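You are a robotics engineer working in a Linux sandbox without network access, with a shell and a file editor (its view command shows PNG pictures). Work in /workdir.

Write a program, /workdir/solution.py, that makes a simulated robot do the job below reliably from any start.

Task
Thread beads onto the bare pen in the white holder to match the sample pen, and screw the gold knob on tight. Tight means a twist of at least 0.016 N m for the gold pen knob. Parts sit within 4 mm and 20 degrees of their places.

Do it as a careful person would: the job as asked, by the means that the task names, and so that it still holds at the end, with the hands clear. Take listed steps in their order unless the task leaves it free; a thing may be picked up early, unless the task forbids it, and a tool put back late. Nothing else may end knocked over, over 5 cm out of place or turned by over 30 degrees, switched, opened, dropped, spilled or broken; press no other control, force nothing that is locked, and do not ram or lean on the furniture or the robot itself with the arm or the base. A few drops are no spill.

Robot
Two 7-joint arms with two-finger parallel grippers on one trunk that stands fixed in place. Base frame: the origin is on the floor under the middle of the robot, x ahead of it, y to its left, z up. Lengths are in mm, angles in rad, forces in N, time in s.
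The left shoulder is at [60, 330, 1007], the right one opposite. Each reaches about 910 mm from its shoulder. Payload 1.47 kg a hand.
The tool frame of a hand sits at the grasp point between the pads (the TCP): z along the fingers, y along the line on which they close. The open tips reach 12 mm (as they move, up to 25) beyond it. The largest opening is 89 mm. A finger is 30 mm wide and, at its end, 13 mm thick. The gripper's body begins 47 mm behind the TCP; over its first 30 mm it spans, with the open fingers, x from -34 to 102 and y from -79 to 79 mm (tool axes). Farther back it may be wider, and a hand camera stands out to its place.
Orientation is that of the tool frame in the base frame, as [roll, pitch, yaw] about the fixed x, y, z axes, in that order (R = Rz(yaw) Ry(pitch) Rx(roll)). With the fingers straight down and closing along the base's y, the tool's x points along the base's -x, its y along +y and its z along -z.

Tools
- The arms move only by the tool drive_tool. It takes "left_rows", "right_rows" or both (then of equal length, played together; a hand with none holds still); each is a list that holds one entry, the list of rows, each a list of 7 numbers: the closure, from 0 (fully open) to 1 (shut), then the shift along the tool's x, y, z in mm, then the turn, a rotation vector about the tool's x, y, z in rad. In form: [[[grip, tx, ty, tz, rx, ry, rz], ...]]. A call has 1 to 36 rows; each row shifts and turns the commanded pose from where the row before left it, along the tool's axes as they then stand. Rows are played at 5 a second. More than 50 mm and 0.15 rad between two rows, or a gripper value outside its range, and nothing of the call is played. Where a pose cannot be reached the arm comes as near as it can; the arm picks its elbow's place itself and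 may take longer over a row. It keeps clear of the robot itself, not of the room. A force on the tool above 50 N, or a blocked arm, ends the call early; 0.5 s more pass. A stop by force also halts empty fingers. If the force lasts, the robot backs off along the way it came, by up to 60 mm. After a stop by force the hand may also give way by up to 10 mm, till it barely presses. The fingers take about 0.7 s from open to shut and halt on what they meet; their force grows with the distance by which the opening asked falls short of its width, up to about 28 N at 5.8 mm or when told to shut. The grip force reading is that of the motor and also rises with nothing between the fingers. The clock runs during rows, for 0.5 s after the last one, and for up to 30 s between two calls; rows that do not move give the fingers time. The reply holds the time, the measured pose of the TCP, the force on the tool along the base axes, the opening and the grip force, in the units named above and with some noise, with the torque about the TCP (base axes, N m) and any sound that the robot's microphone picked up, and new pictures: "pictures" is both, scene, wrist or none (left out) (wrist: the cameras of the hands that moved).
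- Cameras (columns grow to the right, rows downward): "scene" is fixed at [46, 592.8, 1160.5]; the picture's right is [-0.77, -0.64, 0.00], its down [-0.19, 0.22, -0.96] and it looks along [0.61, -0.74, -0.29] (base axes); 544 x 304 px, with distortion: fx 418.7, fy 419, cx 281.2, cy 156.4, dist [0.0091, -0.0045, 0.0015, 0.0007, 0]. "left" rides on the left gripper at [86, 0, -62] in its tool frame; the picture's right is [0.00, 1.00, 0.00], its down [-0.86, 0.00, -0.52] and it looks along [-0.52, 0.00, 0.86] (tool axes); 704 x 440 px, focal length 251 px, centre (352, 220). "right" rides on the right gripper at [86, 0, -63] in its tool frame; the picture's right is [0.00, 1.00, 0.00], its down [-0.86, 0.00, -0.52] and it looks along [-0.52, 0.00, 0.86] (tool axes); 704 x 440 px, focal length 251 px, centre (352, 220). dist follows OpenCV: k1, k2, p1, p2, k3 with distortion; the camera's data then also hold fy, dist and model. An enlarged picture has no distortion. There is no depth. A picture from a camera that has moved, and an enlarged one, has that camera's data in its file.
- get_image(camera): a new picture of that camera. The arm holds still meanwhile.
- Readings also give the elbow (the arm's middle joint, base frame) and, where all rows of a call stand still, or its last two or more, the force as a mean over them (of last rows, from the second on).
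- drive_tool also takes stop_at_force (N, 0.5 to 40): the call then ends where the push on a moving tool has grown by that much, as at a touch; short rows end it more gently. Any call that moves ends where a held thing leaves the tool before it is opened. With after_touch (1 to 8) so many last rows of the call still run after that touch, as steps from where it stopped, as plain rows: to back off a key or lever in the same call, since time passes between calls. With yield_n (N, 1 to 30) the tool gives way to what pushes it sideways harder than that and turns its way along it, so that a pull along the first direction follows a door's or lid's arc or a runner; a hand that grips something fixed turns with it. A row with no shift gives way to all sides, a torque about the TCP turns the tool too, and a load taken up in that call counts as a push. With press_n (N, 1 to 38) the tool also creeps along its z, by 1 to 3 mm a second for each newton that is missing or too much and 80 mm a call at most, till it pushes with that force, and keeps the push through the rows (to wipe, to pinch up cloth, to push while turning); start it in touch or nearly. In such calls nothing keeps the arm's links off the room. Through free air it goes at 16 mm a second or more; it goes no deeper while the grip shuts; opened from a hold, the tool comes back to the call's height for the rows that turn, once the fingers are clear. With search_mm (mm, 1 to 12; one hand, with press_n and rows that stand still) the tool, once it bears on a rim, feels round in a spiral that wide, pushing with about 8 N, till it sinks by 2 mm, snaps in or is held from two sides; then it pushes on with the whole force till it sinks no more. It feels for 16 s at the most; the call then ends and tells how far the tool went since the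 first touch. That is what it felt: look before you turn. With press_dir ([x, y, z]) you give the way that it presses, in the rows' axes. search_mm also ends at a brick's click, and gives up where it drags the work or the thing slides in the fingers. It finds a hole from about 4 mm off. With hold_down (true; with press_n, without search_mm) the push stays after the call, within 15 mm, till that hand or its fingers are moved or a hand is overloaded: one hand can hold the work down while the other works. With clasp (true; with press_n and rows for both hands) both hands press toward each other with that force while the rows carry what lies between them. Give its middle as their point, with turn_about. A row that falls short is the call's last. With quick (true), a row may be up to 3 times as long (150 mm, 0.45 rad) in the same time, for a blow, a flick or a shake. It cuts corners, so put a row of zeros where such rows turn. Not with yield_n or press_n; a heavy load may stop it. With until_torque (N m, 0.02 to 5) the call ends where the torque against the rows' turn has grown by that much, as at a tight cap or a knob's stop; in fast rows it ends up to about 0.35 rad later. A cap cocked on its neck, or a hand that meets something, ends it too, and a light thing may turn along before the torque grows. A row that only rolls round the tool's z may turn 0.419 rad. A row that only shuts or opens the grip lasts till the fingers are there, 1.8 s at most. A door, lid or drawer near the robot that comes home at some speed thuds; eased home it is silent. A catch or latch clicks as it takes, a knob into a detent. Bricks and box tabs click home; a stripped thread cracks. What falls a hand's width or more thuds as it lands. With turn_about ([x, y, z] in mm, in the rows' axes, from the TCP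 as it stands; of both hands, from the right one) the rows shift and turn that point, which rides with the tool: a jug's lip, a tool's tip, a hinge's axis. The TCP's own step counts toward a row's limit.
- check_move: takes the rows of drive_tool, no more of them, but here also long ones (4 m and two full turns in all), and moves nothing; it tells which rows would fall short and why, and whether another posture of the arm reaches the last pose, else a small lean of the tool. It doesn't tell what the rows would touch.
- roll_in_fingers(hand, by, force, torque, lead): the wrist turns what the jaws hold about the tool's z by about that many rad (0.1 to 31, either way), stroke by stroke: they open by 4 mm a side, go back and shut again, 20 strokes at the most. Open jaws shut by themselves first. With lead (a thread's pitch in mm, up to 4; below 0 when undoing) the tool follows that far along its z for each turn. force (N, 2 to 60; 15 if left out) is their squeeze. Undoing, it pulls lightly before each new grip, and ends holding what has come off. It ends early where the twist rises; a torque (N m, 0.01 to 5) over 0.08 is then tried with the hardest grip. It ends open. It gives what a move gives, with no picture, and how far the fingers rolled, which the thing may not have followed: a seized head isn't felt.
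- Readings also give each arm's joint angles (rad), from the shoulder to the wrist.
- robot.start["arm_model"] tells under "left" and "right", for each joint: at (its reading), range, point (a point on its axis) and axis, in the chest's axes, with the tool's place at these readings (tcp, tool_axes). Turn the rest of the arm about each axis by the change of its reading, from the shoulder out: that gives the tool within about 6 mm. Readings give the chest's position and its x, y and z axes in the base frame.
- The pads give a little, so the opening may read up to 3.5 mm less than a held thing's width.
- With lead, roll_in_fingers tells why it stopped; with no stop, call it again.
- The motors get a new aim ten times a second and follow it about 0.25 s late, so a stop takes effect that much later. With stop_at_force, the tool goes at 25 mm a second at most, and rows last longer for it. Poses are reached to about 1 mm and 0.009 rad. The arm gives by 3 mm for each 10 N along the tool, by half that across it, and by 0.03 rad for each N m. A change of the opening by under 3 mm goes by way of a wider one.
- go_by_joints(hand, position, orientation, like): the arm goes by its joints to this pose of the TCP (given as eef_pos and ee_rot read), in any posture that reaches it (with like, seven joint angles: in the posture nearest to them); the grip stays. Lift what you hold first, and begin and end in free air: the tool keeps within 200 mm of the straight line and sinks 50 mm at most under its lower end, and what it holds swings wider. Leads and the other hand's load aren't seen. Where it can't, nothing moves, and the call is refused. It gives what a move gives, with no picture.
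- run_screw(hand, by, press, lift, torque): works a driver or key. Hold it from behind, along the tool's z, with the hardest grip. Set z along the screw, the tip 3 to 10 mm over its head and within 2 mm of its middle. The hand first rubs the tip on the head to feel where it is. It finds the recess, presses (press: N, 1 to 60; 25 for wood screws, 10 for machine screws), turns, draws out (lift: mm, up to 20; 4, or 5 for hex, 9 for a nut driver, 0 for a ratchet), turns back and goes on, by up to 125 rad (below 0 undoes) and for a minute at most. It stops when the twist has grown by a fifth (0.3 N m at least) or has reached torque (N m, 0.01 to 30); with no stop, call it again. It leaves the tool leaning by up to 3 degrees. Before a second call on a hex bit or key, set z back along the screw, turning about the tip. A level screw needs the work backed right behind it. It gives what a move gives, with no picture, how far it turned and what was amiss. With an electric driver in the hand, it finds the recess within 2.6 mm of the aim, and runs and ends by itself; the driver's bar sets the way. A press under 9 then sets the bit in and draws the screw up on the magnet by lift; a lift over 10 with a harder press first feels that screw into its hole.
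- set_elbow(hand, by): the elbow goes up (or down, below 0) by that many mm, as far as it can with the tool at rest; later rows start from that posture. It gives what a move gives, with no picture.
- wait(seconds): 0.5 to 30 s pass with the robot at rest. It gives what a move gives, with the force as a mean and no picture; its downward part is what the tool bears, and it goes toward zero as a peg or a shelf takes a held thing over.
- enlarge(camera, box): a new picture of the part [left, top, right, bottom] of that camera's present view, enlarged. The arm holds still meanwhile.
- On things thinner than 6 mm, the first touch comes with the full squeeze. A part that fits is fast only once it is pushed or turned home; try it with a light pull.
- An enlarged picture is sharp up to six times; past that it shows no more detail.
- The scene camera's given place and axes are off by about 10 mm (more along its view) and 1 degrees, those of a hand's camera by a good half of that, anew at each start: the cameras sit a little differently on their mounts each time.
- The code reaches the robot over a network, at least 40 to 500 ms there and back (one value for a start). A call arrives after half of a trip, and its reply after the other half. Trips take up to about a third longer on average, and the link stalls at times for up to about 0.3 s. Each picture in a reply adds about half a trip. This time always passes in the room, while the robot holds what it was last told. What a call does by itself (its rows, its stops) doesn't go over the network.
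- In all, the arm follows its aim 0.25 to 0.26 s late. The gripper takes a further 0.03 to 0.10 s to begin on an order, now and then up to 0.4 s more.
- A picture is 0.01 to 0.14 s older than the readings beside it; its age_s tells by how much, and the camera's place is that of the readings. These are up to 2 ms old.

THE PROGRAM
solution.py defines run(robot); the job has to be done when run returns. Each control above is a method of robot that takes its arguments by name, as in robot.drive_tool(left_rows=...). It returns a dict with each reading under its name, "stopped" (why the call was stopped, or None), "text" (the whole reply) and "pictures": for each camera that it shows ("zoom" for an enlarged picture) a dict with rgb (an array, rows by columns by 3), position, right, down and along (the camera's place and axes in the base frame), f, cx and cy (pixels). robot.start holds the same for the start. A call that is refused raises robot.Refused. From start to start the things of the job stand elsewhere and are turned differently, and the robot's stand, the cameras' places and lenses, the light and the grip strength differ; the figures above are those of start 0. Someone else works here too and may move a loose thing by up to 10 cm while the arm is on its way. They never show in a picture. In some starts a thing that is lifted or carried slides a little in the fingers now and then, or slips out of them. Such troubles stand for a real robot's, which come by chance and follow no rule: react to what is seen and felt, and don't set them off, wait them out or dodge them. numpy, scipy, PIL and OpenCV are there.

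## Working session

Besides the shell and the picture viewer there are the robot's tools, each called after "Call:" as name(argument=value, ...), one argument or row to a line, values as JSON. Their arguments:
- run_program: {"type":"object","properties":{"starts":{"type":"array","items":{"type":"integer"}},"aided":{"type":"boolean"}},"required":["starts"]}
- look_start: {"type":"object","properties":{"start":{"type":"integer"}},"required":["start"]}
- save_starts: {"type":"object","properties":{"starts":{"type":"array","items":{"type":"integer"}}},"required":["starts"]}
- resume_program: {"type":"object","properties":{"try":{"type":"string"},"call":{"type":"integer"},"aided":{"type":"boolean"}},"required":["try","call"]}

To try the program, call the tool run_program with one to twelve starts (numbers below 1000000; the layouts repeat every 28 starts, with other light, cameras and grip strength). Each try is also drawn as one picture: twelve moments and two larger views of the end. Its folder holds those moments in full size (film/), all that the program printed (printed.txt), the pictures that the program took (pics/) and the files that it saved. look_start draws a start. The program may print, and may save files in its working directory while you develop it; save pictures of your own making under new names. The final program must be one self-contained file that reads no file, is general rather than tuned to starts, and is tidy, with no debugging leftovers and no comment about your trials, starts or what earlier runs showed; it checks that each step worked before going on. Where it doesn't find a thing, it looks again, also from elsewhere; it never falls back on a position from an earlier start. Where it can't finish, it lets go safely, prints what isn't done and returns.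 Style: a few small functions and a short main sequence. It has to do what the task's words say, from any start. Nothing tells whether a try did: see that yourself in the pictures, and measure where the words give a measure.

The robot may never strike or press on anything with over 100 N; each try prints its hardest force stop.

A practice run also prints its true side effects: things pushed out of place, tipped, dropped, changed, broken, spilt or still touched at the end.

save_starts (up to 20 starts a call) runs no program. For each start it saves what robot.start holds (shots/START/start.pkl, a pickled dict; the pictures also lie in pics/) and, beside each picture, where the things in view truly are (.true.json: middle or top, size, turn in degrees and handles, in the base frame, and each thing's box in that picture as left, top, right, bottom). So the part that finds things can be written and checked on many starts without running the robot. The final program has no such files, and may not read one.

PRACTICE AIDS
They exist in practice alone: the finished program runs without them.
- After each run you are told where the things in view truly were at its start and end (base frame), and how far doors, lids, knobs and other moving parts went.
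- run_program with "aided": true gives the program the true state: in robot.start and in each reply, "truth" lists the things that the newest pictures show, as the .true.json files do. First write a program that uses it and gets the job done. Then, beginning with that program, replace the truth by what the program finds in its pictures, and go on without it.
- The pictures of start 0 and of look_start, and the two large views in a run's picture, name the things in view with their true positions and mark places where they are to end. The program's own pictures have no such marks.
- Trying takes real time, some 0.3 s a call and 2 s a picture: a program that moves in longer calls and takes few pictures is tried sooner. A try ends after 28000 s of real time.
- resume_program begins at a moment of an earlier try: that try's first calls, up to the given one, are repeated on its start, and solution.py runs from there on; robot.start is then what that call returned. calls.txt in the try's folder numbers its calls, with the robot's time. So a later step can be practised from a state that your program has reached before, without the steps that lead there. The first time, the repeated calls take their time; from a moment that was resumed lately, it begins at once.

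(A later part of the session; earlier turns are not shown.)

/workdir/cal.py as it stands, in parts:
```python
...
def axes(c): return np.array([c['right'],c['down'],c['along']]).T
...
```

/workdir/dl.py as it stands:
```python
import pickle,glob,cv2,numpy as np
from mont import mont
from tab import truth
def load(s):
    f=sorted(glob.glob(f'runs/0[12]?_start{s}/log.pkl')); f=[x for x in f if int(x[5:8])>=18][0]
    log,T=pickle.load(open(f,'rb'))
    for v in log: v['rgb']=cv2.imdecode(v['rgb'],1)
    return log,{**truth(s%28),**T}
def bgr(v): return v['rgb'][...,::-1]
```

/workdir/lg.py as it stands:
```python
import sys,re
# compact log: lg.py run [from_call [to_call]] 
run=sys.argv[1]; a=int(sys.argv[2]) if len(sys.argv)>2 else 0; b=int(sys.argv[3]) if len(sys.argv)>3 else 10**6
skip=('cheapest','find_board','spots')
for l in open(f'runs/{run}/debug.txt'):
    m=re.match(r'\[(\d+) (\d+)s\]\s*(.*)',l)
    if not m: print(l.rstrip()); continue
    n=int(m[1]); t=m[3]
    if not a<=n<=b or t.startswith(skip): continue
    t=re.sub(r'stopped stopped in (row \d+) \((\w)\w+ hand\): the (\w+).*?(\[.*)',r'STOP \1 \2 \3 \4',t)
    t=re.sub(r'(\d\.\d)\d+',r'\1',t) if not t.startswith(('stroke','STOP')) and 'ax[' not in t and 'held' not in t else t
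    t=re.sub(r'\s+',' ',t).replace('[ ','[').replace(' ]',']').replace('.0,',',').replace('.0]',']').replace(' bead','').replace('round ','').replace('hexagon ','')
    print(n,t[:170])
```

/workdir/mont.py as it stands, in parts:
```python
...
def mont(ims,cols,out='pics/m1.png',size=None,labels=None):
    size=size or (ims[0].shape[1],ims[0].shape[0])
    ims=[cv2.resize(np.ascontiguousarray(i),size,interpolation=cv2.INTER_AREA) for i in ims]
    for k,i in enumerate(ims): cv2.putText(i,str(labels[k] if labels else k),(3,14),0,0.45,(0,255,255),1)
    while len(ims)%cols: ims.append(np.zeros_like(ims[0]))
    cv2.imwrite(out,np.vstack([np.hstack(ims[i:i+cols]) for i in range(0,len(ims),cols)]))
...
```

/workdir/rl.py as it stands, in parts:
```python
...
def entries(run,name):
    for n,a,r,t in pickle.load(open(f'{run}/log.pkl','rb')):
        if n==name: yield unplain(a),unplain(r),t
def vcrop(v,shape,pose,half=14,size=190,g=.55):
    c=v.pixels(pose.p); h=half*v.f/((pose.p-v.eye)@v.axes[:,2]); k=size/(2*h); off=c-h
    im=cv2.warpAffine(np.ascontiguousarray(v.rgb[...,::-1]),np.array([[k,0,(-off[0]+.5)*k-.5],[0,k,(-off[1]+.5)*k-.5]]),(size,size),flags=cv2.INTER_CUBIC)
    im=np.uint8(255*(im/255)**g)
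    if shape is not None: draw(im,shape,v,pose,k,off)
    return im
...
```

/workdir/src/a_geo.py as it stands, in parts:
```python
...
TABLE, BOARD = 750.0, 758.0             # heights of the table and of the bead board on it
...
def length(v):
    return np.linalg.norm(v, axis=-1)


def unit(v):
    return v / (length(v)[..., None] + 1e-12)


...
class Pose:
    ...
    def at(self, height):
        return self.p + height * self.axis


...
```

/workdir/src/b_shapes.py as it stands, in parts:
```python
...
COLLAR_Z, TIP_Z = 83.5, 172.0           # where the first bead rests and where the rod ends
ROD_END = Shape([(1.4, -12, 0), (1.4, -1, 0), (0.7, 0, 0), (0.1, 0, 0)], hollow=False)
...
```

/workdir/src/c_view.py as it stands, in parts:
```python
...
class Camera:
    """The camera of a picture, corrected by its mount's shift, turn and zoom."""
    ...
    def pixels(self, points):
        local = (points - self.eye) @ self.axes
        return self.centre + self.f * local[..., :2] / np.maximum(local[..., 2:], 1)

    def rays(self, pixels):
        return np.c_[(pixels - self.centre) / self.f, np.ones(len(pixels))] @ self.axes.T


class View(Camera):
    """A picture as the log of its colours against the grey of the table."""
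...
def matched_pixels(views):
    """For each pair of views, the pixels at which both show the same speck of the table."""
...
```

```bash
cd /workdir; cat > z2.py <<'E'
from ev import *
import json
def survey_pics(run):
    P=[]
    for f in sorted(glob.glob(f'{run}/pics/*_zoom.json'))[:10]:
        d=json.load(open(f)); d['rgb']=np.ascontiguousarray(cv2.imread(f[:-4]+'png')[...,::-1]); P.append(d)
    return P[:5],P[5:]
def cal2(pictures,matches,w,free):
    def misses(m):
        mount=np.r_[m,0][:7]
        views = [Camera(picture, mount) for picture in pictures]
        eye, base, a, b = (np.vstack(column) for column in zip(*[
            (views[i].eye + 0 * u[:, :1], views[j].eye - views[i].eye + 0 * u[:, :1],
             unit(views[i].rays(u)), unit(views[j].rays(v))) for i, j, u, v in matches]))
        across = np.cross(a, b)
        specks = eye + a * ((np.cross(base, b) * across).sum(1) / length(across) ** 2)[:, None]
        spread = np.hypot(length(np.cross(base, a)), length(np.cross(base, b)))
        misses.z=specks[:,2]
        return np.r_[350 * (across * base).sum(1) / spread, w * (specks[:, 2] - BOARD)]
    n=6+free; mount = np.zeros(n)
    for scale in (5, 3, 2, 1, 0.5, 0.3, 0.2, 0.2):
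        miss = misses(mount)
        slope = np.array([misses(mount + 1e-3 * step) - miss for step in np.eye(n)]).T / 1e-3
        weight = 1 / (1 + (miss / scale) ** 2)
        mount = mount - np.linalg.solve(slope.T @ (slope * weight[:, None]) + 1e-3 * np.eye(n), slope.T @ (weight * miss))
    m=misses(mount); z=misses.z; e=abs(m[:len(z)])
    return mount,f'n{len(z)} in{(e<.5).sum()} med{np.median(e):.2f} board{(abs(z-758)<3).sum()} {np.median(z[abs(z-758)<4]):.1f} table{(abs(z-750)<3).sum()} {np.median(z[abs(z-750)<4]):.1f}'
if __name__=='__main__':
  for s in (7,24,0,20,21,22,4):
    for side,P in zip('LR',survey_pics(f'runs/022_start{s}')):
        M=matched_pixels([View(p) for p in P])
        print(s,side,[len(m[2]) for m in M])
        for w,free in ((.15,1),(.15,0),(0,0)): print('   ',w,*cal2(P,M,w,free))
E
python z2.py 2>&1 | grep -v -i warn | grep -v "ret = "
```

```text
7 L [150, 150, 150, 150, 150, 150, 150, 150, 150, 150]
    0.15 [-3.28  1.87 -2.18  1.7   0.96 -0.88 -0.26] n1500 in1466 med0.09 board1319 757.6 table91 752.0
    0.15 [-3.3   1.94 -2.57  1.74  0.97 -0.88] n1500 in1465 med0.09 board1322 757.6 table93 751.9
    0 [-3.38  1.18 -1.74  1.27  1.09 -1.09] n1500 in1462 med0.06 board1321 756.8 table110 751.1
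7 R [150, 150, 150, 150, 150, 150, 150, 150, 150, 150]
    0.15 [ 2.53  1.45 13.77 -0.05 -0.1  -1.41 -5.99] n1500 in1410 med0.14 board1428 758.1 table10 751.7
    0.15 [ 2.81  3.2   5.05  1.07 -0.33 -1.4 ] n1500 in1306 med0.21 board1409 758.0 table7 752.7
    0 [ 3.1   3.89  5.51  1.6  -0.52 -1.45] n1500 in1298 med0.19 board1393 758.3 table6 752.9
24 L [150, 150, 150, 150, 150, 150, 150, 150, 150, 150]
    0.15 [ 1.2   0.89 -5.96 -2.88 -3.38 -0.6  -1.11] n1500 in1459 med0.09 board1380 757.7 table64 751.6
    0.15 [ 1.06  1.27 -7.55 -2.65 -3.27 -0.59] n1500 in1455 med0.10 board1378 757.7 table65 751.6
    0 [ 1.1   0.28 -7.07 -3.27 -3.25 -0.74] n1500 in1456 med0.08 board1372 756.9 table66 750.8
24 R [150, 150, 150, 150, 150, 150, 150, 150, 150, 150]
    0.15 [-0.86 -0.14 -1.32 -1.44  0.4  -4.03 -4.05] n1500 in1456 med0.10 board1454 757.9 table16 752.1
    0.15 [-0.8   1.11 -7.69 -0.69  0.35 -4.09] n1500 in1451 med0.12 board1436 757.8 table11 752.0
    0 [-1.01  0.43 -7.69 -1.14  0.39 -4.  ] n1500 in1416 med0.09 board1438 757.4 table18 751.9
0 L [150, 150, 150, 150, 150, 150, 150, 150, 150, 150]
    0.15 [ -0.2    1.93 -10.33   1.2    2.06   2.72  -2.83] n1500 in1415 med0.13 board1239 757.6 table120 752.2
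    0.15 [ -0.49   2.92 -14.64   1.74   2.2    2.75] n1500 in1391 med0.14 board1240 757.5 table134 751.9
    0 [ -0.51   1.62 -13.4    0.97   2.26   2.55] n1500 in1414 med0.12 board1190 756.1 table157 750.3
0 R [150, 150, 150, 150, 150, 150, 150, 150, 150, 150]
    0.15 [ 8.86  1.65 -5.55 -0.56 -1.21 -0.37 -1.75] n1500 in1445 med0.08 board1384 757.6 table10 752.6
    0.15 [ 8.99  2.12 -8.27 -0.29 -1.27 -0.39] n1500 in1445 med0.08 board1386 757.5 table10 752.7
    0 [ 9.06  1.07 -7.57 -0.95 -1.36 -0.25] n1500 in1448 med0.07 board1398 756.7 table19 752.4
20 L [150, 150, 150, 150, 150, 150, 150, 150, 150, 150]
    0.15 [ 0.3   3.76 -0.03  0.13 -1.72  1.76  0.16] n1500 in1474 med0.05 board1428 757.9 table27 752.3
    0.15 [ 0.31  3.68  0.2   0.08 -1.73  1.75] n1500 in1475 med0.06 board1428 757.9 table27 752.4
    0 [ 0.37  2.85  0.52 -0.46 -1.74  1.65] n1500 in1476 med0.05 board1426 757.2 table35 751.5
20 R [150, 150, 150, 150, 150, 150, 150, 150, 150, 150]
    0.15 [ -3.25   0.45 -11.85   0.35  -0.62   1.29   1.6 ] n1500 in1475 med0.07 board1451 758.2 table10 751.9
    0.15 [-3.32 -0.32 -9.47 -0.09 -0.61  1.34] n1500 in1477 med0.08 board1449 758.2 table10 751.9
    0 [-3.26  0.22 -9.78  0.25 -0.59  1.23] n1500 in1476 med0.07 board1446 758.7 table8 752.1
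21 L [150, 150, 150, 150, 150, 150, 150, 150, 150, 150]
    0.15 [-3.92  4.63 -7.22 -1.58 -2.91  0.23 -0.03] n1500 in1476 med0.05 board1432 758.0 table31 752.4
    0.15 [-3.93  4.64 -7.27 -1.57 -2.91  0.23] n1500 in1476 med0.05 board1432 758.0 table31 752.4
    0 [-3.96  4.62 -7.14 -1.58 -2.9   0.25] n1500 in1476 med0.05 board1431 757.9 table32 752.4
21 R [150, 150, 150, 150, 150, 150, 150, 150, 150, 150]
    0.15 [-2.68  2.66  5.34  1.19 -2.07 -0.69  1.44] n1500 in1478 med0.07 board1462 758.0 table8 749.0
    0.15 [-2.85  1.94  7.33  0.76 -1.99 -0.64] n1500 in1478 med0.08 board1465 758.0 table9 749.2
    0 [-3.05  1.41  7.22  0.42 -1.9  -0.52] n1500 in1479 med0.08 board1461 757.8 table7 749.4
22 L [150, 150, 150, 150, 150, 150, 150, 150, 150, 150]
    0.15 [-3.54 -2.47  8.8  -0.8  -0.04  0.45  0.32] n1500 in1472 med0.09 board1453 757.8 table21 752.0
    0.15 [-3.52 -2.58  9.25 -0.87 -0.04  0.44] n1500 in1472 med0.09 board1453 757.8 table21 752.1
    0 [-3.45 -3.17  9.66 -1.19 -0.03  0.3 ] n1500 in1472 med0.08 board1455 757.4 table21 751.6
22 R [150, 150, 150, 150, 150, 150, 150, 150, 150, 150]
    0.15 [ -1.43  -0.53 -12.88  -0.81   0.12  -0.79   0.6 ] n1500 in1452 med0.08 board1431 757.9 table13 752.6
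    0.15 [ -1.49  -0.82 -11.99  -0.98   0.15  -0.77] n1500 in1452 med0.09 board1429 757.9 table13 752.4
    0 [ -1.58  -1.95 -11.75  -1.7    0.2   -0.65] n1500 in1452 med0.07 board1432 757.1 table15 752.3
4 L [150, 150, 150, 150, 150, 150, 150, 150, 150, 150]
    0.15 [10.69  2.48  4.67 -0.99 -0.68  0.45 -0.78] n1500 in1449 med0.08 board1381 757.7 table59 751.8
    0.15 [10.65  2.73  3.56 -0.84 -0.66  0.46] n1500 in1450 med0.09 board1381 757.6 table60 751.7
    0 [10.49  1.86  4.16 -1.43 -0.53  0.33] n1500 in1453 med0.07 board1387 756.8 table72 750.6
4 R [150, 150, 150, 150, 150, 150, 150, 150, 150, 150]
    0.15 [-5.47  0.63 -1.06  3.11  0.49 -0.27 -0.44] n1500 in1467 med0.07 board1433 757.9 table10 751.9
    0.15 [-5.43  0.77 -1.72  3.19  0.46 -0.28] n1500 in1466 med0.07 board1435 757.9 table11 751.6
    0 [-5.63  0.13 -1.58  2.79  0.54 -0.16] n1500 in1469 med0.06 board1442 757.6 table11 751.7
```

```bash
cd /workdir; cat > z3.py <<'E'
from z2 import *
for s,k in ((7,1),(24,1),(0,0),(21,0)):
    P=survey_pics(f'runs/022_start{s}')[k]
    M=matched_pixels([View(p) for p in P])
    print(s,[p['age_s'] for p in P],[p['position'] for p in P])
    for drop in range(5):
        print('  drop',drop,*cal2(P,[m for m in M if drop not in m[:2]],0.15,1))
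E
python z3.py 2>&1 | grep -v -i warn | grep -v "ret = "; sed -n 1,24p runs/022_start7/calls.txt | tr '\n' ';'; grep -i -m3 -A12 "go_by_joints" runs/0*/printed.txt | head -0
```

```text
7 [0.093, 0.115, 0.104, 0.115, 0.093] [[533.4, -212.9, 1160.6], [626.0, -318.3, 1154.1], [709.6, -117.5, 1128.9], [614.9, -53.7, 1140.8], [484.6, -52.6, 1154.8]]
  drop 0 [ 1.69  2.21 12.44  0.71  0.17 -0.86 -4.25] n900 in868 med0.10 board863 757.9 table3 752.7
  drop 1 [ 3.13  0.99 13.77 -0.18 -0.65 -1.49 -5.55] n900 in823 med0.14 board855 758.2 table13 752.4
  drop 2 [ 1.92  0.73  3.89 -0.22  0.38 -1.35 -0.31] n900 in885 med0.09 board845 758.2 table17 752.1
  drop 3 [ 2.35  2.69 13.65  0.39 -0.02 -1.42 -5.81] n900 in869 med0.11 board848 757.9 table4 753.2
  drop 4 [ 3.44  2.11 11.06  0.09 -0.25 -2.38 -5.22] n900 in879 med0.09 board853 757.8 table5 750.7
24 [0.029, 0.043, 0.042, 0.047, 0.038] [[533.3, -213.0, 1160.5], [625.7, -319.4, 1153.9], [709.8, -118.3, 1128.5], [614.0, -53.8, 1140.5], [483.8, -52.8, 1155.5]]
  drop 0 [-0.36 -0.55 -1.24 -1.7   0.28 -4.39 -4.13] n900 in873 med0.09 board876 758.2 table7 751.5
  drop 1 [-1.41  1.25 -3.03 -0.82  0.87 -3.88 -3.11] n900 in891 med0.08 board862 758.0 table4 753.2
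  drop 2 [-2.12  0.59 -7.79 -0.92  1.08 -3.97 -0.39] n900 in892 med0.08 board856 757.8 table14 752.7
  drop 3 [-0.89 -0.39 -1.44 -1.54  0.35 -4.05 -4.09] n900 in861 med0.09 board860 758.1 table9 752.5
  drop 4 [-0.43 -0.29 -0.8  -1.39  0.15 -4.12 -3.88] n900 in877 med0.12 board871 757.8 table6 751.6
0 [0.132, 0.122, 0.118, 0.129, 0.118] [[533.1, 212.7, 1159.5], [625.3, 317.7, 1153.3], [709.2, 117.2, 1127.0], [613.5, 53.5, 1140.0], [483.5, 51.9, 1154.0]]
  drop 0 [  1.55   2.21 -11.06   1.61   1.06   2.54  -1.79] n900 in825 med0.12 board733 757.7 table64 751.2
  drop 1 [-0.58  2.22 -8.72  1.59  2.41  2.89 -3.43] n900 in864 med0.06 board774 757.8 table43 752.9
  drop 2 [ -1.14   0.19 -11.12   0.36   2.37   2.66  -2.39] n900 in856 med0.07 board738 758.1 table68 752.5
  drop 3 [ 0.93  2.02 -9.96  1.08  1.51  2.7  -3.22] n900 in832 med0.11 board682 757.6 table115 752.1
  drop 4 [  0.32   2.25 -11.93   1.02   1.72   2.48  -3.13] n900 in841 med0.09 board717 757.9 table113 751.7
21 [0.028, 0.032, 0.032, 0.037, 0.023] [[532.3, 214.3, 1160.2], [624.1, 319.6, 1154.1], [707.7, 119.0, 1128.3], [613.2, 55.1, 1139.9], [483.0, 53.2, 1154.6]]
  drop 0 [-3.42  4.76 -6.84 -1.4  -3.08 -0.08 -0.  ] n900 in891 med0.04 board859 757.9 table16 752.5
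  drop 1 [-4.22  4.19 -7.06 -1.77 -2.69  0.34 -0.11] n900 in892 med0.04 board871 758.0 table13 752.8
  drop 2 [-4.15  4.1  -8.25 -1.84 -2.85  0.22  0.51] n900 in890 med0.05 board861 758.1 table15 752.9
  drop 3 [-3.73  4.76 -6.61 -1.56 -3.03  0.19 -0.36] n900 in891 med0.04 board837 757.9 table22 753.0
  drop 4 [-3.68  4.46 -7.3  -1.8  -3.13  0.28 -0.53] n900 in886 med0.03 board859 758.0 table21 752.6
1 3.7 s go_by_joints;2 8.0 s go_by_joints;3 8.1 s enlarge;4 11.9 s go_by_joints;5 12.0 s enlarge;6 13.9 s go_by_joints;7 14.0 s enlarge;8 17.1 s go_by_joints;9 17.3 s enlarge;10 19.1 s go_by_joints;11 19.3 s enlarge;12 26.3 s go_by_joints;13 29.6 s go_by_joints;14 29.7 s enlarge;15 33.4 s go_by_joints;16 33.5 s enlarge;17 35.3 s go_by_joints;18 35.5 s enlarge;19 38.6 s go_by_joints;20 38.7 s enlarge;21 40.6 s go_by_joints;22 40.8 s enlarge;23 68.2 s go_by_joints;24 69.1 s drive_tool;
```

```bash
cd /workdir; for s in 7 24 14 20 0 4 6 10 21 22 27 15; do echo -n "$s: "; grep "beads_on" runs/022_start$s/debug.txt | sed 's/^\[\([0-9]*\).*-> /\1:/; s/ $//; s/\([a-z]\)[a-z][a-z] */\1/g' | tr '\n' ' '; echo; done
cat > z4.py <<'E'
from rl import *
ims=[];L=[]
for s,ns in ((7,range(180,400)),(24,range(100,120)),(14,range(380,480)),(20,range(90,130))):
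    c=0
    for (pen,v,top),r,t in entries(f'runs/022_start{s}','beads_on'):
        if v.n in ns and c<4:
            c+=1
            im=vcrop(v,None,Pose(pen.at(125)),62,340,.8)
            cc=v.pixels(pen.at(125)); h=62*v.f/((pen.at(125)-v.eye)@v.axes[:,2]); k=340/(2*h)
            for z in (COLLAR_Z,top): q=(v.pixels(pen.at(z))-cc+h)*k; cv2.circle(im,(int(q[0]),int(q[1])),2,(0,255,0),-1)
            ims.append(im[:,90:250]); L.append(f'{s}:{v.n}')
mont(ims,7,labels=L)
E
python z4.py
```

```text
7: 25:bwpgryp 197:w 201:w 205:w 
24: 25:bwpgryp 63:b 107:b 111:b 115:b 
14: 26:bwpgryp 53:b 81:bw 108:bwp 145:bwpg 172:bwpgr 260:bwpgry 338:bwpgry 342:bwpgry 346:bwpgry 
20: 26:bwpgryp 54:b 81:bw 
0: 25:bwpgryp 53:b 81:b 85:b 89:bw 117:bwp 144:bwpg 199:bwpgr 227:wbwpgry 231:bwpgry 259:bwpgryp 
4: 26:bwpgryp 90:b 118:bw 146:bwp 173:bwpg 248:bwpgr 275:bwpgry 303:bwpgryp 
6: 25:bwpgryp 53:b 81:bw 109:bwp 136:bwpg 171:bwpgr 199:bwpgry 246:bwpgryp 
10: 25:bwpgryp 138:b 165:bw 193:bwp 220:bwpg 247:bwpgr 275:bwpgry 302:bwpgryp 
21: 25:bwpgryp 90:b 146:bw 174:bwp 201:bwpg 228:bwpgr 286:bwpgry 320:bwpgryp 
22: 25:bwpgryp 52:b 79:bw 106:bwp 158:bwpg 185:bwpgr 212:bwpgry 240:bwpgryp 
27: 25:bwpgryp 52:b 93:bw 120:bwp 147:bwpg 240:w 244:w 248:w 
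15: 26:bwpgryp 80:b 
```

View /workdir/pics/m1.png

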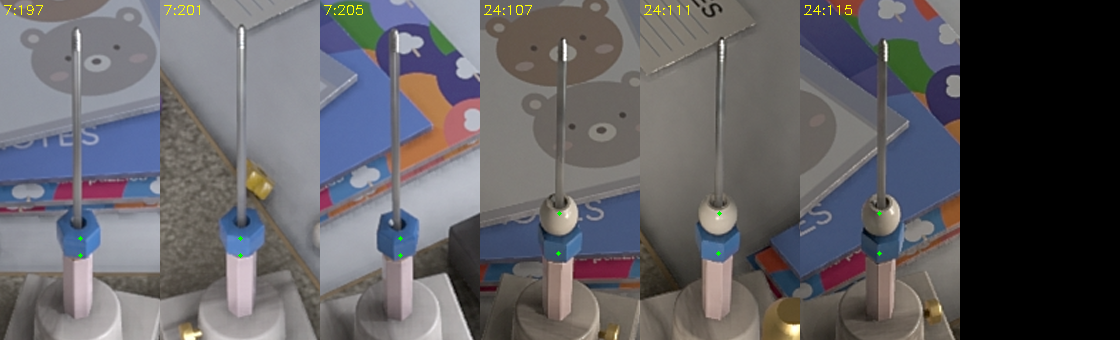

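```bash
cd /workdir; echo == 20; python lg.py 022_start20 82 215 | grep -v -E "^[0-9]+ (locate [a-z]|find_pens)" | cut -c1-130 | head -44; echo == 15; python lg.py 022_start15 27 150 | grep -v -E "^[0-9]+ (find_pens|at_rest)" | cut -c1-130 | head -48
```

```text
== 20
85 locate -> [717.41 178.98 758.74] ax[-0.08 -0.05 1.] TRUE [719, 180, 754] tilt 0
85 at_rest -> [719.12 179.93 754.5] ax[-0. -0. 1.] TRUE [719, 180, 754] tilt 0
85 plan purple flower 0 cost 15.98 tilt 35.00 hold 1.83 held [-11. 0. 23.17] roll 0.58
90 locate -> None TRUE [719, 180, 754] tilt 0
94 locate -> None TRUE [719, 180, 754] tilt 0
94 SURVEY
119 locate -> [717.5 179.17 758.23] ax[-0.09 -0.06 0.99] TRUE [719, 180, 754] tilt 0
119 at_rest -> [718.99 179.99 754.5] ax[-0. -0. 1.] TRUE [719, 180, 754] tilt 0
119 plan purple flower 0 cost 16.16 tilt 35.00 hold 1.83 held [-11. 0. 23.17] roll -0.67
127 locate -> None TRUE [719, 180, 754] tilt 0
127 SURVEY
152 locate -> [717.51 179. 758.38] ax[0.09 0.06 -0.99] TRUE [719, 180, 754] tilt 0
152 at_rest -> [719.08 179.86 754.5] ax[0. 0. -1.] TRUE [719, 180, 754] tilt 0
152 plan purple flower 0 cost 20.15 tilt 35.00 hold 1.83 held [-11. -0. 23.17] roll 0.58
157 locate -> None TRUE [719, 180, 754] tilt 0
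161 locate -> None TRUE [719, 180, 754] tilt 0
161 SURVEY
186 locate -> [719.43 180.52 754.41] ax[0.06 0.04 -1.] TRUE [719, 180, 754] tilt 0
186 at_rest -> [719.4 180.5 754.5] ax[0. 0. -1.] TRUE [719, 180, 754] tilt 0
186 plan purple flower 0 cost 20.46 tilt 40.00 hold 1.57 held [-11. 0. 23.43] roll -0.69
191 locate -> None TRUE [719, 180, 754] tilt 0
195 locate -> None TRUE [719, 180, 754] tilt 0
195 SURVEY
== 15
30 locate blue 12.0 0.7
30 locate -> [640.47 -88.77 764.68] ax[0.09 -0.01 -1.] TRUE [642, -89, 763] tilt 0
30 plan blue 1 cost 4.11 tilt 0.00 hold 4.68 held [8. -0. 20.32] roll 0.37
34 locate blue 10.9 0.7
34 locate -> [642.03 -87.38 763.5] ax[-0.06 -0.08 0.99] TRUE [642, -89, 763] tilt 0
34 plan blue 1 cost 4.33 tilt 0.00 hold 4.68 held [8. -0. 20.32] roll 0.40
37 width right 11 -> 15.4 15.9 [-0.1 1.5 0.9] at [637.5 -93.4 784.3]
42 SURVEY
70 rod_tip 8.9
70 rod_tip -> [608.5 -309.7 921.1] TRUE [609, -311, 836] tilt 0
72 follow blue 6.1 1.0 5.2
72 follow -> [606.9 -309.8 933.64] ax[0.01 0. 1.] TRUE [605, -311, 933] tilt 1
72 held [7.5 -0. 20.78] [-0. 0. -1.] seen [7.21 -0.99 21.61] [-0. 0. -1.]
74 depth 27.4 26.0
80 beads_on -> blu 
84 locate white 5.0 0.7
84 locate -> [819.57 167.69 749.6] ax[-0.24 0.06 0.97] TRUE [508, -184, 757] tilt 64
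84 plan white 0 cost 14.43 tilt 45.00 hold 3.17 held [-11. -0. 21.83] roll -0.07
89 locate white 4.8 0.6
89 locate -> [820.12 165.24 756.] ax[-0.07 1. -0.01] TRUE [508, -184, 757] tilt 64
89 plan white 0 cost inf tilt 55.00 hold -19.80 held [-11. -0. 44.8] roll -1.03
96 locate white 5.1 0.7
96 locate -> [820.1 166.55 749.6] ax[0.24 -0.08 -0.97] TRUE [508, -184, 757] tilt 64
96 plan white 0 cost 15.25 tilt 45.00 hold 3.17 held [-11. 0. 21.83] roll 0.68
103 locate white 5.1 0.7
103 locate -> [820.28 166.4 749.6] ax[-0.24 0.08 0.97] TRUE [508, -184, 757] tilt 64
103 plan white 0 cost 15.80 tilt 45.00 hold 3.17 held [-11. -0. 21.83] roll -0.77
107 locate white 3.4 0.6
107 locate -> None TRUE [508, -184, 757] tilt 64
111 locate white 5.0 0.7
111 locate -> [820.07 166.62 749.6] ax[-0.21 0.15 0.97] TRUE [508, -184, 757] tilt 64
111 plan white 0 cost 19.30 tilt 45.00 hold 3.17 held [-11. 0. 21.83] roll 0.61
115 locate white 3.5 0.6
115 locate -> None TRUE [508, -184, 757] tilt 64
119 locate white 5.0 0.7
119 locate -> [820.3 166.56 749.6] ax[0.23 -0.09 -0.97] TRUE [508, -184, 757] tilt 64
119 plan white 0 cost 19.81 tilt 45.00 hold 3.17 held [-11. -0. 21.83] roll -0.78
123 locate white 3.4 0.6
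123 locate -> None TRUE [508, -184, 757] tilt 64
127 locate white 5.0 0.7
127 locate -> [819.92 166.38 749.6] ax[-0.24 0.08 0.97] TRUE [508, -184, 757] tilt 64
127 plan white 0 cost 21.00 tilt 45.00 hold 3.17 held [-11. 0. 21.83] roll 0.05
131 locate white 3.4 0.6
131 locate -> None TRUE [508, -184, 757] tilt 64
135 locate white 5.1 0.7
135 locate -> [819.86 166.57 749.6] ax[0.24 -0.04 -0.97] TRUE [508, -184, 757] tilt 64
135 plan white 0 cost 22.87 tilt 45.00 hold 3.17 held [-11. -0. 21.83] roll 0.90
142 locate white 5.1 0.7
```

```bash
cd /workdir; cat > z5.py <<'E'
from rl import *
# z5.py name start:n,n,n ...
ims=[];L=[]
for arg in sys.argv[2:]:
    s,ns=arg.split(':'); ns=[int(n) for n in ns.split(',')]
    run=f'runs/{s}' if '_' in s else sorted(glob.glob(f'runs/*_start{s}'))[-1]
    for (k,v,p),r,t in entries(run,'locate'):
        if v.n in ns: ims.append(vcrop(v,k.shape if r else None,r or Pose(p),float(sys.argv[1]),200,.7)); L.append(f'{s[-5:]}:{v.n}')
    for (k,v,g),r,t in entries(run,'follow'):
        if v.n in ns: ims.append(vcrop(v,k.shape,r,15,200)); L.append(f'{s[-5:]}:{v.n}')
    for (vs,pen),r,t in entries(run,'rod_tip'):
        if vs[-1].n in ns:
            for v in vs: ims.append(vcrop(v,ROD_END,Pose(r if r is not None else pen.at(TIP_Z),pen.R),9,200)); L.append(f'{s[-5:]}:{v.n}')
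mont(ims,7,labels=L)
E
python lg.py 022_start20 82 96 | grep "locate p"; grep -n "rod_tip" runs/022_start14/debug.txt | tail -14 | cut -c1-110; echo == 0;  python lg.py 022_start0 260 330 | grep -v -E "^[0-9]+ (find_pens)" | cut -c1-130 | head -30; grep spots runs/022_start15/debug.txt | cut -c1-90
```

```text
85 locate purple flower 9.1 0.7
90 locate purple flower 8.9 0.1
94 locate purple flower 9.2 0.1
82:[135 229s] rod_tip 8.57
83:[135 229s]   rod_tip -> [608.24  33.6  930.04] TRUE [607.0, 34.0, 844.0] tilt 0
100:[162 267s] rod_tip 8.91
101:[162 267s]   rod_tip -> [608.01  33.82 930.04] TRUE [607.0, 34.0, 844.0] tilt 0
137:[228 383s] rod_tip 4.59
138:[228 383s]   rod_tip -> [604.18  34.66 924.18] TRUE [607.0, 34.0, 844.0] tilt 0
144:[239 393s] rod_tip 7.02
145:[239 393s]   rod_tip -> [607.49  33.82 928.49] TRUE [607.0, 34.0, 844.0] tilt 0
151:[250 405s] rod_tip 7.99
152:[250 405s]   rod_tip -> [607.58  33.7  929.21] TRUE [607.0, 34.0, 844.0] tilt 0
187:[317 521s] rod_tip 4.66
188:[317 521s]   rod_tip -> [603.89  31.96 924.45] TRUE [607.0, 34.0, 844.0] tilt 0
194:[328 531s] rod_tip 7.47
195:[328 531s]   rod_tip -> [608.15  33.62 923.26] TRUE [607.0, 34.0, 844.0] tilt 0
== 0
263 locate gold knob 6.8 0.9
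263 locate -> [552.25 -138.01 756.71] ax[-0.04 -0.98 0.19] TRUE [552, -136, 758] tilt 90
263 at_rest -> [551.73 -137.71 758.] ax[-0.04 -1. 0.] TRUE [552, -136, 758] tilt 90
263 plan gold knob 0 cost inf tilt 55.00 hold -32.94 held [-11. 0. 57.94] roll -0.78
270 STOP row 12 r force [-2.1 0. 1.5] [0.05 0.02 -0.07]
275 locate gold knob 4.0 4.4e-05
275 locate -> None TRUE [557, -124, 758] tilt 90
275 SURVEY
301 locate gold knob 6.0 0.8
301 locate -> [559.26 -123.33 754.84] ax[0.17 0.98 0.08] TRUE [557, -124, 758] tilt 90
301 at_rest -> [557.78 -123.4 757.98] ax[0.16 0.99 0.] TRUE [557, -124, 758] tilt 90
301 plan gold knob 0 cost inf tilt 55.00 hold -20.52 held [-11. -0. 45.52] roll 2.01
312 locate gold knob 3.5 2.7e-05
312 locate -> None TRUE [558, -139, 758] tilt 90
312 SURVEY
[23 42s]   spots {'blu': [641.0, -88.0, 765.0], 'whi': [506.0, -187.0, 757.0], 'pur': [657
[65 132s]   spots {'blu': [759.0, -59.0, 753.0], 'whi': [819.0, 166.0, 750.0], 'pur': [657
```

```bash
cd /workdir; echo == 27; python lg.py 022_start27 148 262 | grep -v -E "^[0-9]+ (at_rest)" | cut -c1-140 | head -50
```

```text
== 27
151 locate red barrel 10.4 0.7
151 locate -> [487.93 -97.61 762.81] ax[-0.1 -0.2 0.97] TRUE [486, -100, 764] tilt 0
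151 plan red barrel 1 cost 1.28 tilt 0.00 hold 5.60 held [-8. -0. 19.4] roll 0.00
158 locate red barrel 1.6 9.8e-07
158 locate -> None TRUE [496, -177, 764] tilt 0
158 SURVEY
181 find_pens -> [776.21 -63. 752.19] ax[-0.11 0.3 0.95] [606.21 -205.41 756.78] ax[0. -0.01 1.] 
184 locate red barrel 10.4 0.8
184 locate -> [498.15 -174.41 762.39] ax[-0.11 -0.2 0.97] TRUE [496, -177, 764] tilt 0
184 plan red barrel 0 cost 6.02 tilt 25.00 hold 4.00 held [-11. 0. 20.7] roll -0.07
189 locate red barrel 10.6 0.6
189 locate -> [495.3 -174.43 764.5] ax[0.04 -0.09 0.99] TRUE [496, -177, 764] tilt 0
189 plan red barrel 0 cost 6.20 tilt 25.00 hold 4.00 held [-11. -0. 20.7] roll -0.02
192 width left 9 -> 13.6 15.1 [0.1 -0.2 3.] at [495.8 -175.1 787.4]
197 SURVEY
219 find_pens -> [776.78 -62.71 755.26] ax[-0.21 0.32 0.92] [606.25 -205.29 756.34] ax[0. -0.01 1.] 
230 rod_tip 4.1
230 rod_tip -> [738.1 -1.2 909] TRUE [490, -278, 842] tilt 9
232 follow red barrel 8.4 1.0 0.5
232 follow -> [734.35 3.19 923.52] ax[-0.23 0.32 0.92] TRUE [735, 2, 924] tilt 23
232 held [-10.55 -0. 20.34] [0.43 0. -0.9] seen [-9.87 -2.08 20.28] [0.42 0. -0.91]
234 depth 27.3 28.0
235 text ['heard: thud']
240 beads_on -> whi 
244 beads_on -> whi 
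248 beads_on -> whi 
252 locate red barrel 7.5 0.1
252 locate -> None TRUE [776, -59, 773] tilt 90
252 SURVEY
```

```bash
cd /workdir; python z5.py 20 20:85,90,94 15:84,89,107 0:263,301 27:230,252 14:228,317,328; cat src/e_find.py
```

```text
# ---------------------------------------------------------------- finding things on the table

class TopView:
    """Several views laid onto a level plane; only what lies in that plane comes out sharp."""
    STEP = 1.5

    def __init__(self, views, height):
        self.plane = table_points(self.STEP, height)
        layers = np.array([sample(view.light, view.pixels(self.plane), np.nan) for view in views])
        seen = np.isfinite(layers[..., :1])
        weights = seen * np.array([unit(view.eye - self.plane)[..., 2:] ** 4 for view in views], np.float32)
        self.field = sum(w * np.nan_to_num(edge_field(layer)) for w, layer in zip(weights, layers)) / (weights.sum(0) + 0.1)
        layers.sort(0)
        count = seen.sum(0, keepdims=True)
        self.light = np.nan_to_num(sum(np.take_along_axis(layers, k, 0)[0] for k in ((count - 1) // 2, count // 2)) / 2)

    def outline(self, corners, blur=1.0):
        """For each place, how well the polygon (corners as complex numbers) round it follows edges."""
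        reach = int(abs(corners).max() / self.STEP) + 4
        kernel = np.zeros((2 * reach + 1, 2 * reach + 1), complex)
        for start, end in zip(corners, np.roll(corners, 1)):
            line = np.linspace(start, end, int(abs(end - start) * 2) + 1) / self.STEP
            direction = np.exp(2j * (np.pi / 2 - np.angle(end - start)))
            np.add.at(kernel, (np.int32(line.real + reach + 0.5), np.int32(line.imag + reach + 0.5)), direction)
        kernel /= abs(kernel).sum()
        return sum(cv2.filter2D(self.field[..., k], -1, cv2.GaussianBlur(part, (0, 0), blur), borderType=0)
                   for k, part in enumerate((kernel.real, kernel.imag)))

    def peaks(self, scores, count, apart):
        """The highest peaks of a stack of score maps: their places, layers and scores."""
        score = np.max(scores, 0)
        around = np.ones((2 * int(apart / self.STEP) + 1,) * 2)
        i, j = np.nonzero((score == cv2.dilate(score, around)) & (score > 0))
        order = np.argsort(-score[i, j])[:count]
        i, j = i[order], j[order]
        return self.plane[i, j], np.argmax(scores, 0)[i, j], score[i, j]

    def rectangles(self, half, turns, count):
        """The likeliest places and turns of a rectangle with these half sides."""
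        corners = np.array([[1, 1], [-1, 1], [-1, -1], [1, -1]]) * half @ [1, 1j]
        p, layer, _ = self.peaks([self.outline(corners * np.exp(1j * turn)) for turn in turns], count, 35)
        return p, rot(turns[layer, None] * UP)


def find_board(views):
    p, R = TopView(views, BOARD).rectangles(BOARD_HALF, np.radians(np.arange(-20, 20, 1)), 1)
    return Pose(p[0], R[0])


def fit_pen(shape, views, p, R):
    """The pose of a pen whose holder's top lies at p, upright or leaning."""
    rough, fine = fit_of(shape, views, 2), fit_of(shape, views, 1)
    leaning = rot(grid(*[np.arange(-0.3, 0.31, 0.05)] * 2, [0])) @ R
    seeds = p - 22 * leaning[:, :, 2], leaning
    seeds = best(1, *climb(rough, *best(3, *seeds, rough(*seeds)), 2.5, 0.03, 8))
    return winner(*climb(fine, *seeds, 1, 0.012))


def find_pens(views):
    """The pen in the white holder and the sample pen in the dark one."""
    top = TopView(views, BOARD + 20)
    p, R = top.rectangles((35, 35), np.radians(np.arange(0, 90, 5)), 4)
    poses, values = zip(*[fit_pen(BARE_PEN, views, *place) for place in zip(p, R)])
    dark, white = sorted(np.argsort(values)[-2:],
                         key=lambda i: np.median(top.light[length(top.plane - p[i]) < 33]))
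    return poses[white], fit_pen(FULL_PEN, views, p[dark], R[dark])[0]


def spots(kind, views, tops, board):
    """Where on the table this kind of part may lie, the likeliest place first."""
    circle = kind.shape.radius * 0.9 * np.exp(2j * np.pi * np.arange(24) / 24)
    near = np.exp(-(off_board(board, tops[0].plane) / 220) ** 2)
    colour = np.array([cv2.GaussianBlur(likeness(top.light, kind.colour), (0, 0), 2) * near for top in tops])
    p, layer, score = tops[0].peaks([top.outline(circle) for top in tops] * colour, 40, 8)
    p[:, 2] = np.array([top.plane[0, 0, 2] for top in tops])[layer]
    p = p[score > 0.25 * score[0]]
    weight = sample(colour.max(0), (p[:, 1::-1] - AREA[0, ::-1]) / TopView.STEP)
    p, _, values = climb(fit_of(kind.shape, views, 0.7), p, spun(len(p)), 2, [0, 0, 0.4], 7, 10)
    return p[np.argsort(-values * weight)]
```

View /workdir/pics/m1.png

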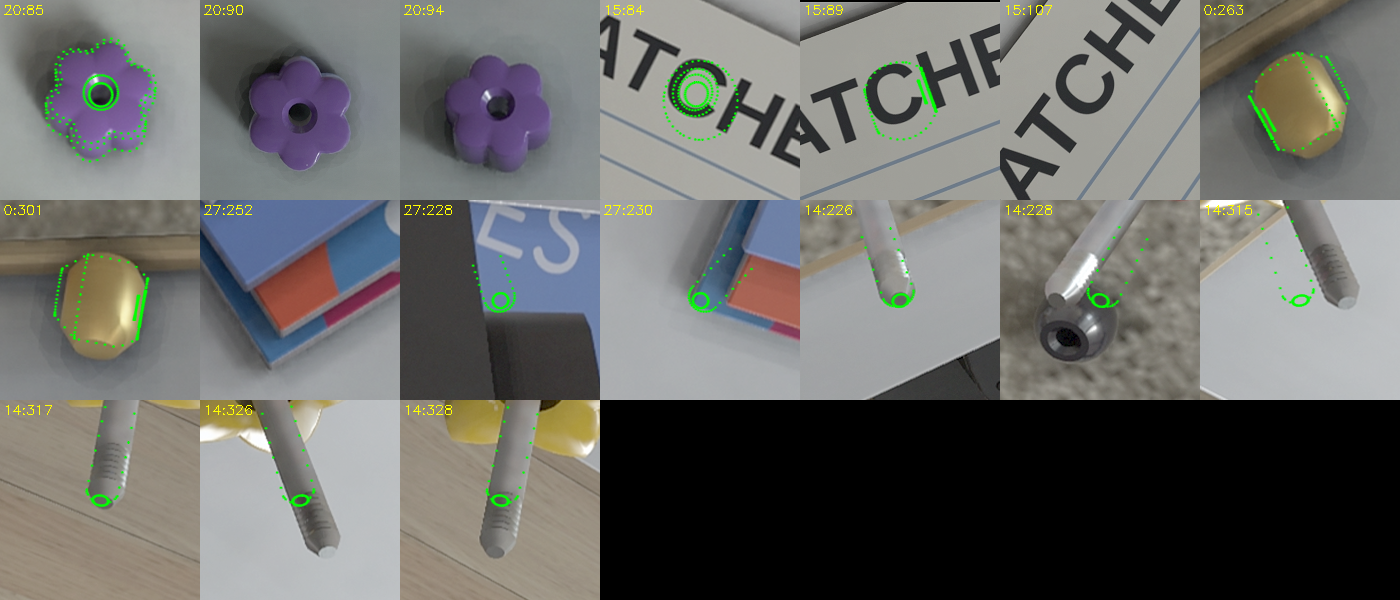

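```bash
cd /workdir; for s in 10 21 4 6 22 27 0 14; do echo "== $s"; python lg.py 022_start$s 0 340 | python -c "
import sys,re
out=[];last=''
for l in sys.stdin:
    n,t=l.split(' ',1); t=t.strip()
    if t.startswith('width'): out.append(f'\n {n} W{t.split()[1][0]} {t.split()[4]}')
    elif t.startswith('follow') and '->' not in t: out.append('F '+' '.join(t.split()[1:2]+t.split()[-3:]))
    elif t.startswith('STOP'): out.append('S'+t.split()[2])
    elif t.startswith(('depth','knob depth')): out.append('d'+(t.split()[1] if t[0]=='d' else t.split()[2])+';')
    elif t.startswith('rod_tip') and '->' not in t: out.append('T'+t.split()[1])
    elif t.startswith(('SURVEY','REFUSED','text')): out.append(t[:40])
    elif t.startswith('strokes'): break
print(' '.join(out))
"; done
```

```text
== 10
SURVEY 
 44 Wl 15.7 S8 text ['heard: thud'] S9 
 59 Wl 15.8 T5.1 F blue 7.0 1.2 16.9 S5 d-3.7; T4.8 F blue 5.9 1.5 20.0 text ['left hand out of reach, approache S9 d3.2; text ['left hand out of reach, approache text ['left hand out of reach, approache SURVEY text ['heard: thud'] 
 122 Wl 15.8 T4.4 F blue 8.1 1.2 13.0 S9 d8.1; 
 149 Wl 13.8 T5.1 F white 5.3 1.0 2.4 d27.1; S9 
 177 Wl 18.6 T4.8 F purple 6.2 1.0 10.3 d24.2; 
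 204 Wl 12.7 T5.0 F green 8.3 1.0 6.3 d28.5; 
 231 Wl 14.0 T4.8 F red 9.9 1.0 0.4 d28.4; S9 
 259 Wl 20.5 T5.9 F yellow 8.0 1.0 9.2 d25.3; 
 286 Wl 16.1 T7.9 F pink 6.2 0.9 0.7 d16.5; 
 313 Wl 15.2 T7.2 F gold 6.1 1.0 1.9 S8 d-1.2; S6
== 21
SURVEY 
 37 Wl 10.4 SURVEY 
 74 Wr 15.4 T5.4 F blue 9.2 1.1 5.6 d26.1; S9 S6 
 130 Wr 14.0 T4.8 F white 5.8 1.0 2.6 d27.1; 
 158 Wl 18.7 T4.6 F purple 5.6 1.1 6.3 d24.1; 
 185 Wl 13.0 T5.0 F green 6.3 1.2 6.1 d29.4; 
 212 Wl 14.1 T5.1 F red 8.8 1.0 2.4 d29.2; S9 
 240 Wl 20.9 S9 
 258 Wl 16.2 
 270 Wl 20.0 T5.1 F yellow 7.0 1.1 4.6 d24.0; 
 304 Wl 15.8 T8.1 F pink 6.6 1.0 0.4 d17.1; 
 331 Wl 15.3 T6.4 F gold 5.4 1.0 3.3
== 4
SURVEY 
 38 Wl 15.5 T5.5 F blue 6.1 1.1 2.1 S5 d-2.2; SURVEY T7.9 F blue 5.2 1.1 5.2 d27.4; 
 102 Wr 14.0 T6.5 F white 6.4 1.0 1.5 d27.2; 
 130 Wl 19.3 T6.6 F purple 4.9 1.0 3.7 d23.6; 
 157 Wl 13.2 T7.9 F green 7.0 1.0 2.5 d29.1; SURVEY 
 232 Wl 14.2 T6.4 F red 6.6 0.9 16.4 d27.8; 
 259 Wl 20.8 T5.0 F yellow 6.7 1.0 2.1 d24.4; S9 
 287 Wl 16.0 T8.6 F pink 5.1 1.0 1.4 d17.6; 
 314 Wl 15.4 T6.8 F gold 4.6 1.0 0.6 S7 d-0.0; S7
== 6
SURVEY 
 37 Wl 15.8 T8.1 F blue 7.4 1.0 1.3 d26.3; 
 65 Wr 14.1 T6.1 F white 5.7 1.0 2.4 d25.6; 
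 93 Wl 19.2 T8.2 F purple 6.1 1.0 3.8 d24.3; 
 120 Wl 13.4 T8.5 F green 8.5 1.0 2.3 d27.1; 
 155 Wr 14.1 T8.1 F red 6.9 1.0 2.5 d27.7; 
 183 Wl 20.4 T8.7 F yellow 7.2 1.0 2.4 d25.1; 
 219 Wr 16.1 T2.5 F pink 7.6 1.0 0.7 S8 d1.6; T2.3 F pink 7.3 1.0 0.9 d16.6; 
 258 Wl 15.5 T7.8 F gold 5.8 1.0 0.8 S9 d2.2; S5
== 22
SURVEY 
 36 Wr 15.7 T5.9 F blue 9.7 1.0 4.3 d26.9; 
 63 Wr 14.0 T5.7 F white 5.7 1.0 2.7 d26.9; 
 90 Wr 19.5 T5.6 F purple 6.9 1.0 4.9 d21.4; 
 117 Wr 13.3 SURVEY T5.7 F green 7.4 1.0 2.9 d27.6; 
 169 Wr 14.0 T5.6 F red 8.4 1.1 6.8 d28.2; 
 196 Wr 20.8 T5.4 F yellow 9.6 1.0 1.6 d23.1; S9 
 224 Wr 16.2 T8.6 F pink 7.1 1.0 0.9 d18.4; S8 
 252 Wr 15.4 T7.2 F gold 5.8 1.0 1.5 S11 d3.1; S5
== 27
SURVEY 
 36 Wr 15.5 T10.3 F blue 7.4 1.1 4.0 d27.7; 
 77 Wr 14.0 T10.0 F white 5.6 1.0 1.1 d27.0; 
 104 Wr 19.1 T6.3 F purple 6.4 1.0 4.2 d23.0; 
 131 Wr 13.3 T7.2 F green 7.6 1.1 2.0 d30.2; SURVEY 
 192 Wl 13.6 SURVEY T4.1 F red 8.4 1.0 0.5 d27.3; text ['heard: thud'] SURVEY
== 0
SURVEY 
 37 Wl 15.8 T5.1 F blue 6.8 1.1 5.0 d25.0; 
 65 Wr 14.0 T6.3 F white 5.9 1.0 0.1 d28.3; 
 101 Wl 18.9 T5.8 F purple 5.5 1.1 5.8 d23.3; 
 128 Wl 13.1 T5.7 F green 6.9 1.1 4.4 d28.2; S9 
 156 Wl 14.1 SURVEY T3.5 F red 8.4 1.0 7.1 d28.2; 
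 211 Wr 20.6 T3.7 F yellow 7.7 1.1 3.9 d25.2; 
 243 Wl 16.0 T7.6 F pink 5.3 1.0 1.2 d17.1; S12 SURVEY SURVEY
== 14
SURVEY 
 37 Wr 15.6 T8.1 F blue 7.5 0.9 0.0 d27.0; 
 65 Wl 14.2 T10.9 F white 5.1 1.0 1.8 d27.4; 
 92 Wl 19.4 T10.8 F purple 5.4 1.1 2.6 d24.1; S7 
 129 Wl 13.0 T8.5 F green 7.6 1.1 4.4 d28.7; 
 156 Wl 13.8 T8.9 F red 5.9 1.0 2.4 d26.8; 
 183 Wl 20.4 text ['heard: thud'] S1 SURVEY 
 222 Wl 20.7 T4.5 F yellow 6.4 1.0 3.2 S4 d-3.8; T7.0 F yellow 6.6 1.0 2.8 S7 d2.5; T7.9 F yellow 6.9 1.0 3.1 d24.3; 
 271 Wl 15.9 S8 SURVEY 
 311 Wl 16.1 T4.6 F pink 5.9 0.9 0.7 S3 d-4.0; T7.4 F pink 5.9 1.0 0.6 S12 d15.0;
```

```bash
cd /workdir; python lg.py 022_start10 26 126 | grep -v -E "^[0-9]+ (locate [a-z]|find_pens|at_rest|rod_tip [0-9]|follow [a-z])" | cut -c1-150; echo; python lg.py 022_start14 176 190 | grep -v -E "^[0-9]+ (locate|find_pens|at_rest)" | cut -c1-150;  python lg.py 022_start14 266 280 | grep -v -E "^[0-9]+ (locate|find_pens|at_rest)" | cut -c1-150; python lg.py 022_start21 28 42 | cut -c1-150; sed -n 36,42p runs/022_start21/calls.txt; sed -n 117,123p runs/022_start22/calls.txt
```

```text
30 locate -> [695.43 182.81 762.91] ax[-0.08 -0.01 1.] TRUE [697, 182, 763] tilt 0
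30 plan blue 0 cost 12.60 tilt 45.00 hold 2.54 held [-11. 0. 22.46] roll -0.19
37 locate -> [695.74 183.14 762.91] ax[-0.09 -0.01 1.] TRUE [697, 182, 763] tilt 0
37 plan blue 0 cost 13.41 tilt 45.00 hold 2.54 held [-11. -0. 22.46] roll 1.09
41 locate -> [696.52 183.37 763.5] ax[0.09 -0. -1.] TRUE [697, 182, 763] tilt 0
41 plan blue 0 cost 13.43 tilt 45.00 hold 2.54 held [-11. -0. 22.46] roll 1.09
44 width left 11 -> 15.7 9.8 [0.6 -0.6 -0.5] at [690.1 178.9 787.6]
45 STOP row 8 l held [-0.5 0.8 0.3] [0. -0.02 -0.03]
45 text ['heard: thud']
51 locate -> [695.47 186.65 762.91] ax[-0.09 -0.01 1.] TRUE [697, 186, 763] tilt 0
51 plan blue 0 cost 12.61 tilt 45.00 hold 2.54 held [-11. 0. 22.46] roll -0.22
55 locate -> [696.34 187.1 763.5] ax[-0.05 -0.01 1.] TRUE [697, 186, 763] tilt 0
55 plan blue 0 cost 12.63 tilt 45.00 hold 2.54 held [-11. 0. 22.46] roll -0.23
57 STOP row 9 l force [0.9 0.6 0.7] [-0.01 -0.02 -0.02]
59 width left 11 -> 15.8 8.0 [0.2 -1. -0.3] at [688.4 190.6 786.6]
65 rod_tip -> [749.8 20.9 921.8] TRUE [731, 20, 841] tilt 14
67 follow -> [754.09 21.22 933.04] ax[-0.05 0.01 1.] TRUE [753, 20, 933] tilt 14
67 held [-10.14 0. 22.5] [0.71 -0. -0.71] seen [-9.57 -1.52 23.42] [0.49 0.12 -0.87]
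69 STOP row 5 l force [1.2 -0.5 1.3] [-0.04 -0.05 -0.01]
69 depth -3.7 26.0
76 rod_tip -> [749.8 21.1 921.8] TRUE [731, 20, 841] tilt 14
78 follow -> [754.53 20.55 935.52] ax[-0.09 0.11 0.99] TRUE [753, 21, 934] tilt 14
78 held [-10.14 0. 22.5] [0.71 -0. -0.71] seen [-9.36 -0.42 24.35] [0.42 0.05 -0.91]
79 text ['left hand out of reach, approached as far as the arm can: row 3 (row 3: the arm is stretched; short by 1.0 mm and 0.0 rad)']
80 STOP row 9 l force [-0.3 -0.1 0.6] [-0.04 -0.01 0.]
80 depth 3.2 26.0
81 text ['left hand out of reach, approached as far as the arm can: row 1 (row 1: the arm is stretched; short by 4.0 mm and 0.0 rad)']
82 text ['left hand out of reach, approached as far as the arm can: row 1 (row 1: the arm is stretched; short by 21.0 mm and 0.0 rad)']
86 SURVEY
94 text ['heard: thud']
115 locate -> [596.99 111.58 762.85] ax[0.09 -0.01 -1.] TRUE [598, 111, 763] tilt 180
115 plan blue 0 cost 12.06 tilt 40.00 hold 2.69 held [-11. 0. 22.31] roll -0.34
119 locate -> [597.62 111.79 763.5] ax[-0.04 -0.04 1.] TRUE [598, 111, 763] tilt 180
119 plan blue 0 cost 12.10 tilt 40.00 hold 2.69 held [-11. 0. 22.31] roll -0.34
122 width left 11 -> 15.8 8.8 [-0.2 0.1 0.2] at [593.9 116.8 787.7]

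176 plan yellow star 0 cost 6.39 tilt 0.00 hold 3.93 held [-11. 0. 21.07] roll -0.24
180 plan yellow star 0 cost 6.48 tilt 0.00 hold 3.93 held [-11. -0. 21.07] roll -0.21
183 width left 15.5 -> 20.4 10.1 [-0.3 -0.3 3.1] at [524.1 37.1 783.2]
185 text ['heard: thud']
186 STOP row 1 l held [0.2 0.6 -0.5] [0. 0.07 -0.02]
189 SURVEY
268 plan pink 0 cost 1.53 tilt 5.00 hold 5.59 held [-8. 0. 19.41] roll 0.10
271 width left 11 -> 15.9 9.4 [-0.5 -0.4 2.7] at [703.6 277.2 776.4]
272 STOP row 8 l held [0.4 0.9 2.2] [-0.02 -0.02 0.02]
278 SURVEY
29 locate blue 12.2 0.7
29 locate -> [637.45 -30.39 763.78] ax[-0.02 -0.02 1.] TRUE [637, -31, 763] tilt 0
29 at_rest -> [637.57 -30.32 763.5] ax[-0. -0. 1.] TRUE [637, -31, 763] tilt 0
29 plan blue 0 cost 13.55 tilt 45.00 hold 2.54 held [-11. 0. 22.46] roll 0.57
34 locate blue 12.3 0.8
34 locate -> [635.48 -29.59 763.5] ax[-0.01 -0.02 1.] TRUE [637, -31, 763] tilt 0
34 at_rest -> [635.48 -29.59 763.5] ax[-0. -0. 1.] TRUE [637, -31, 763] tilt 0
34 plan blue 0 cost 13.58 tilt 45.00 hold 2.54 held [-11. 0. 22.46] roll 0.57
37 width left 11 -> 10.4 0.1 [-0.9 0.5 0.4] at [625.8 -30. 787.6]
42 locate blue 2.4 2.9e-10
42 locate -> None TRUE [677, 2, 763] tilt 0
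42 SURVEY
36 97.3 s drive_tool
37 98.6 s drive_tool
38 99.9 s drive_tool
39 102.5 s drive_tool
40 104.4 s go_by_joints
41 105.6 s drive_tool
42 106.0 s enlarge
117 206.5 s drive_tool
118 208.7 s drive_tool
119 210.0 s go_by_joints
120 211.1 s drive_tool
121 212.1 s drive_tool
122 214.8 s go_by_joints
123 218.0 s go_by_joints
```

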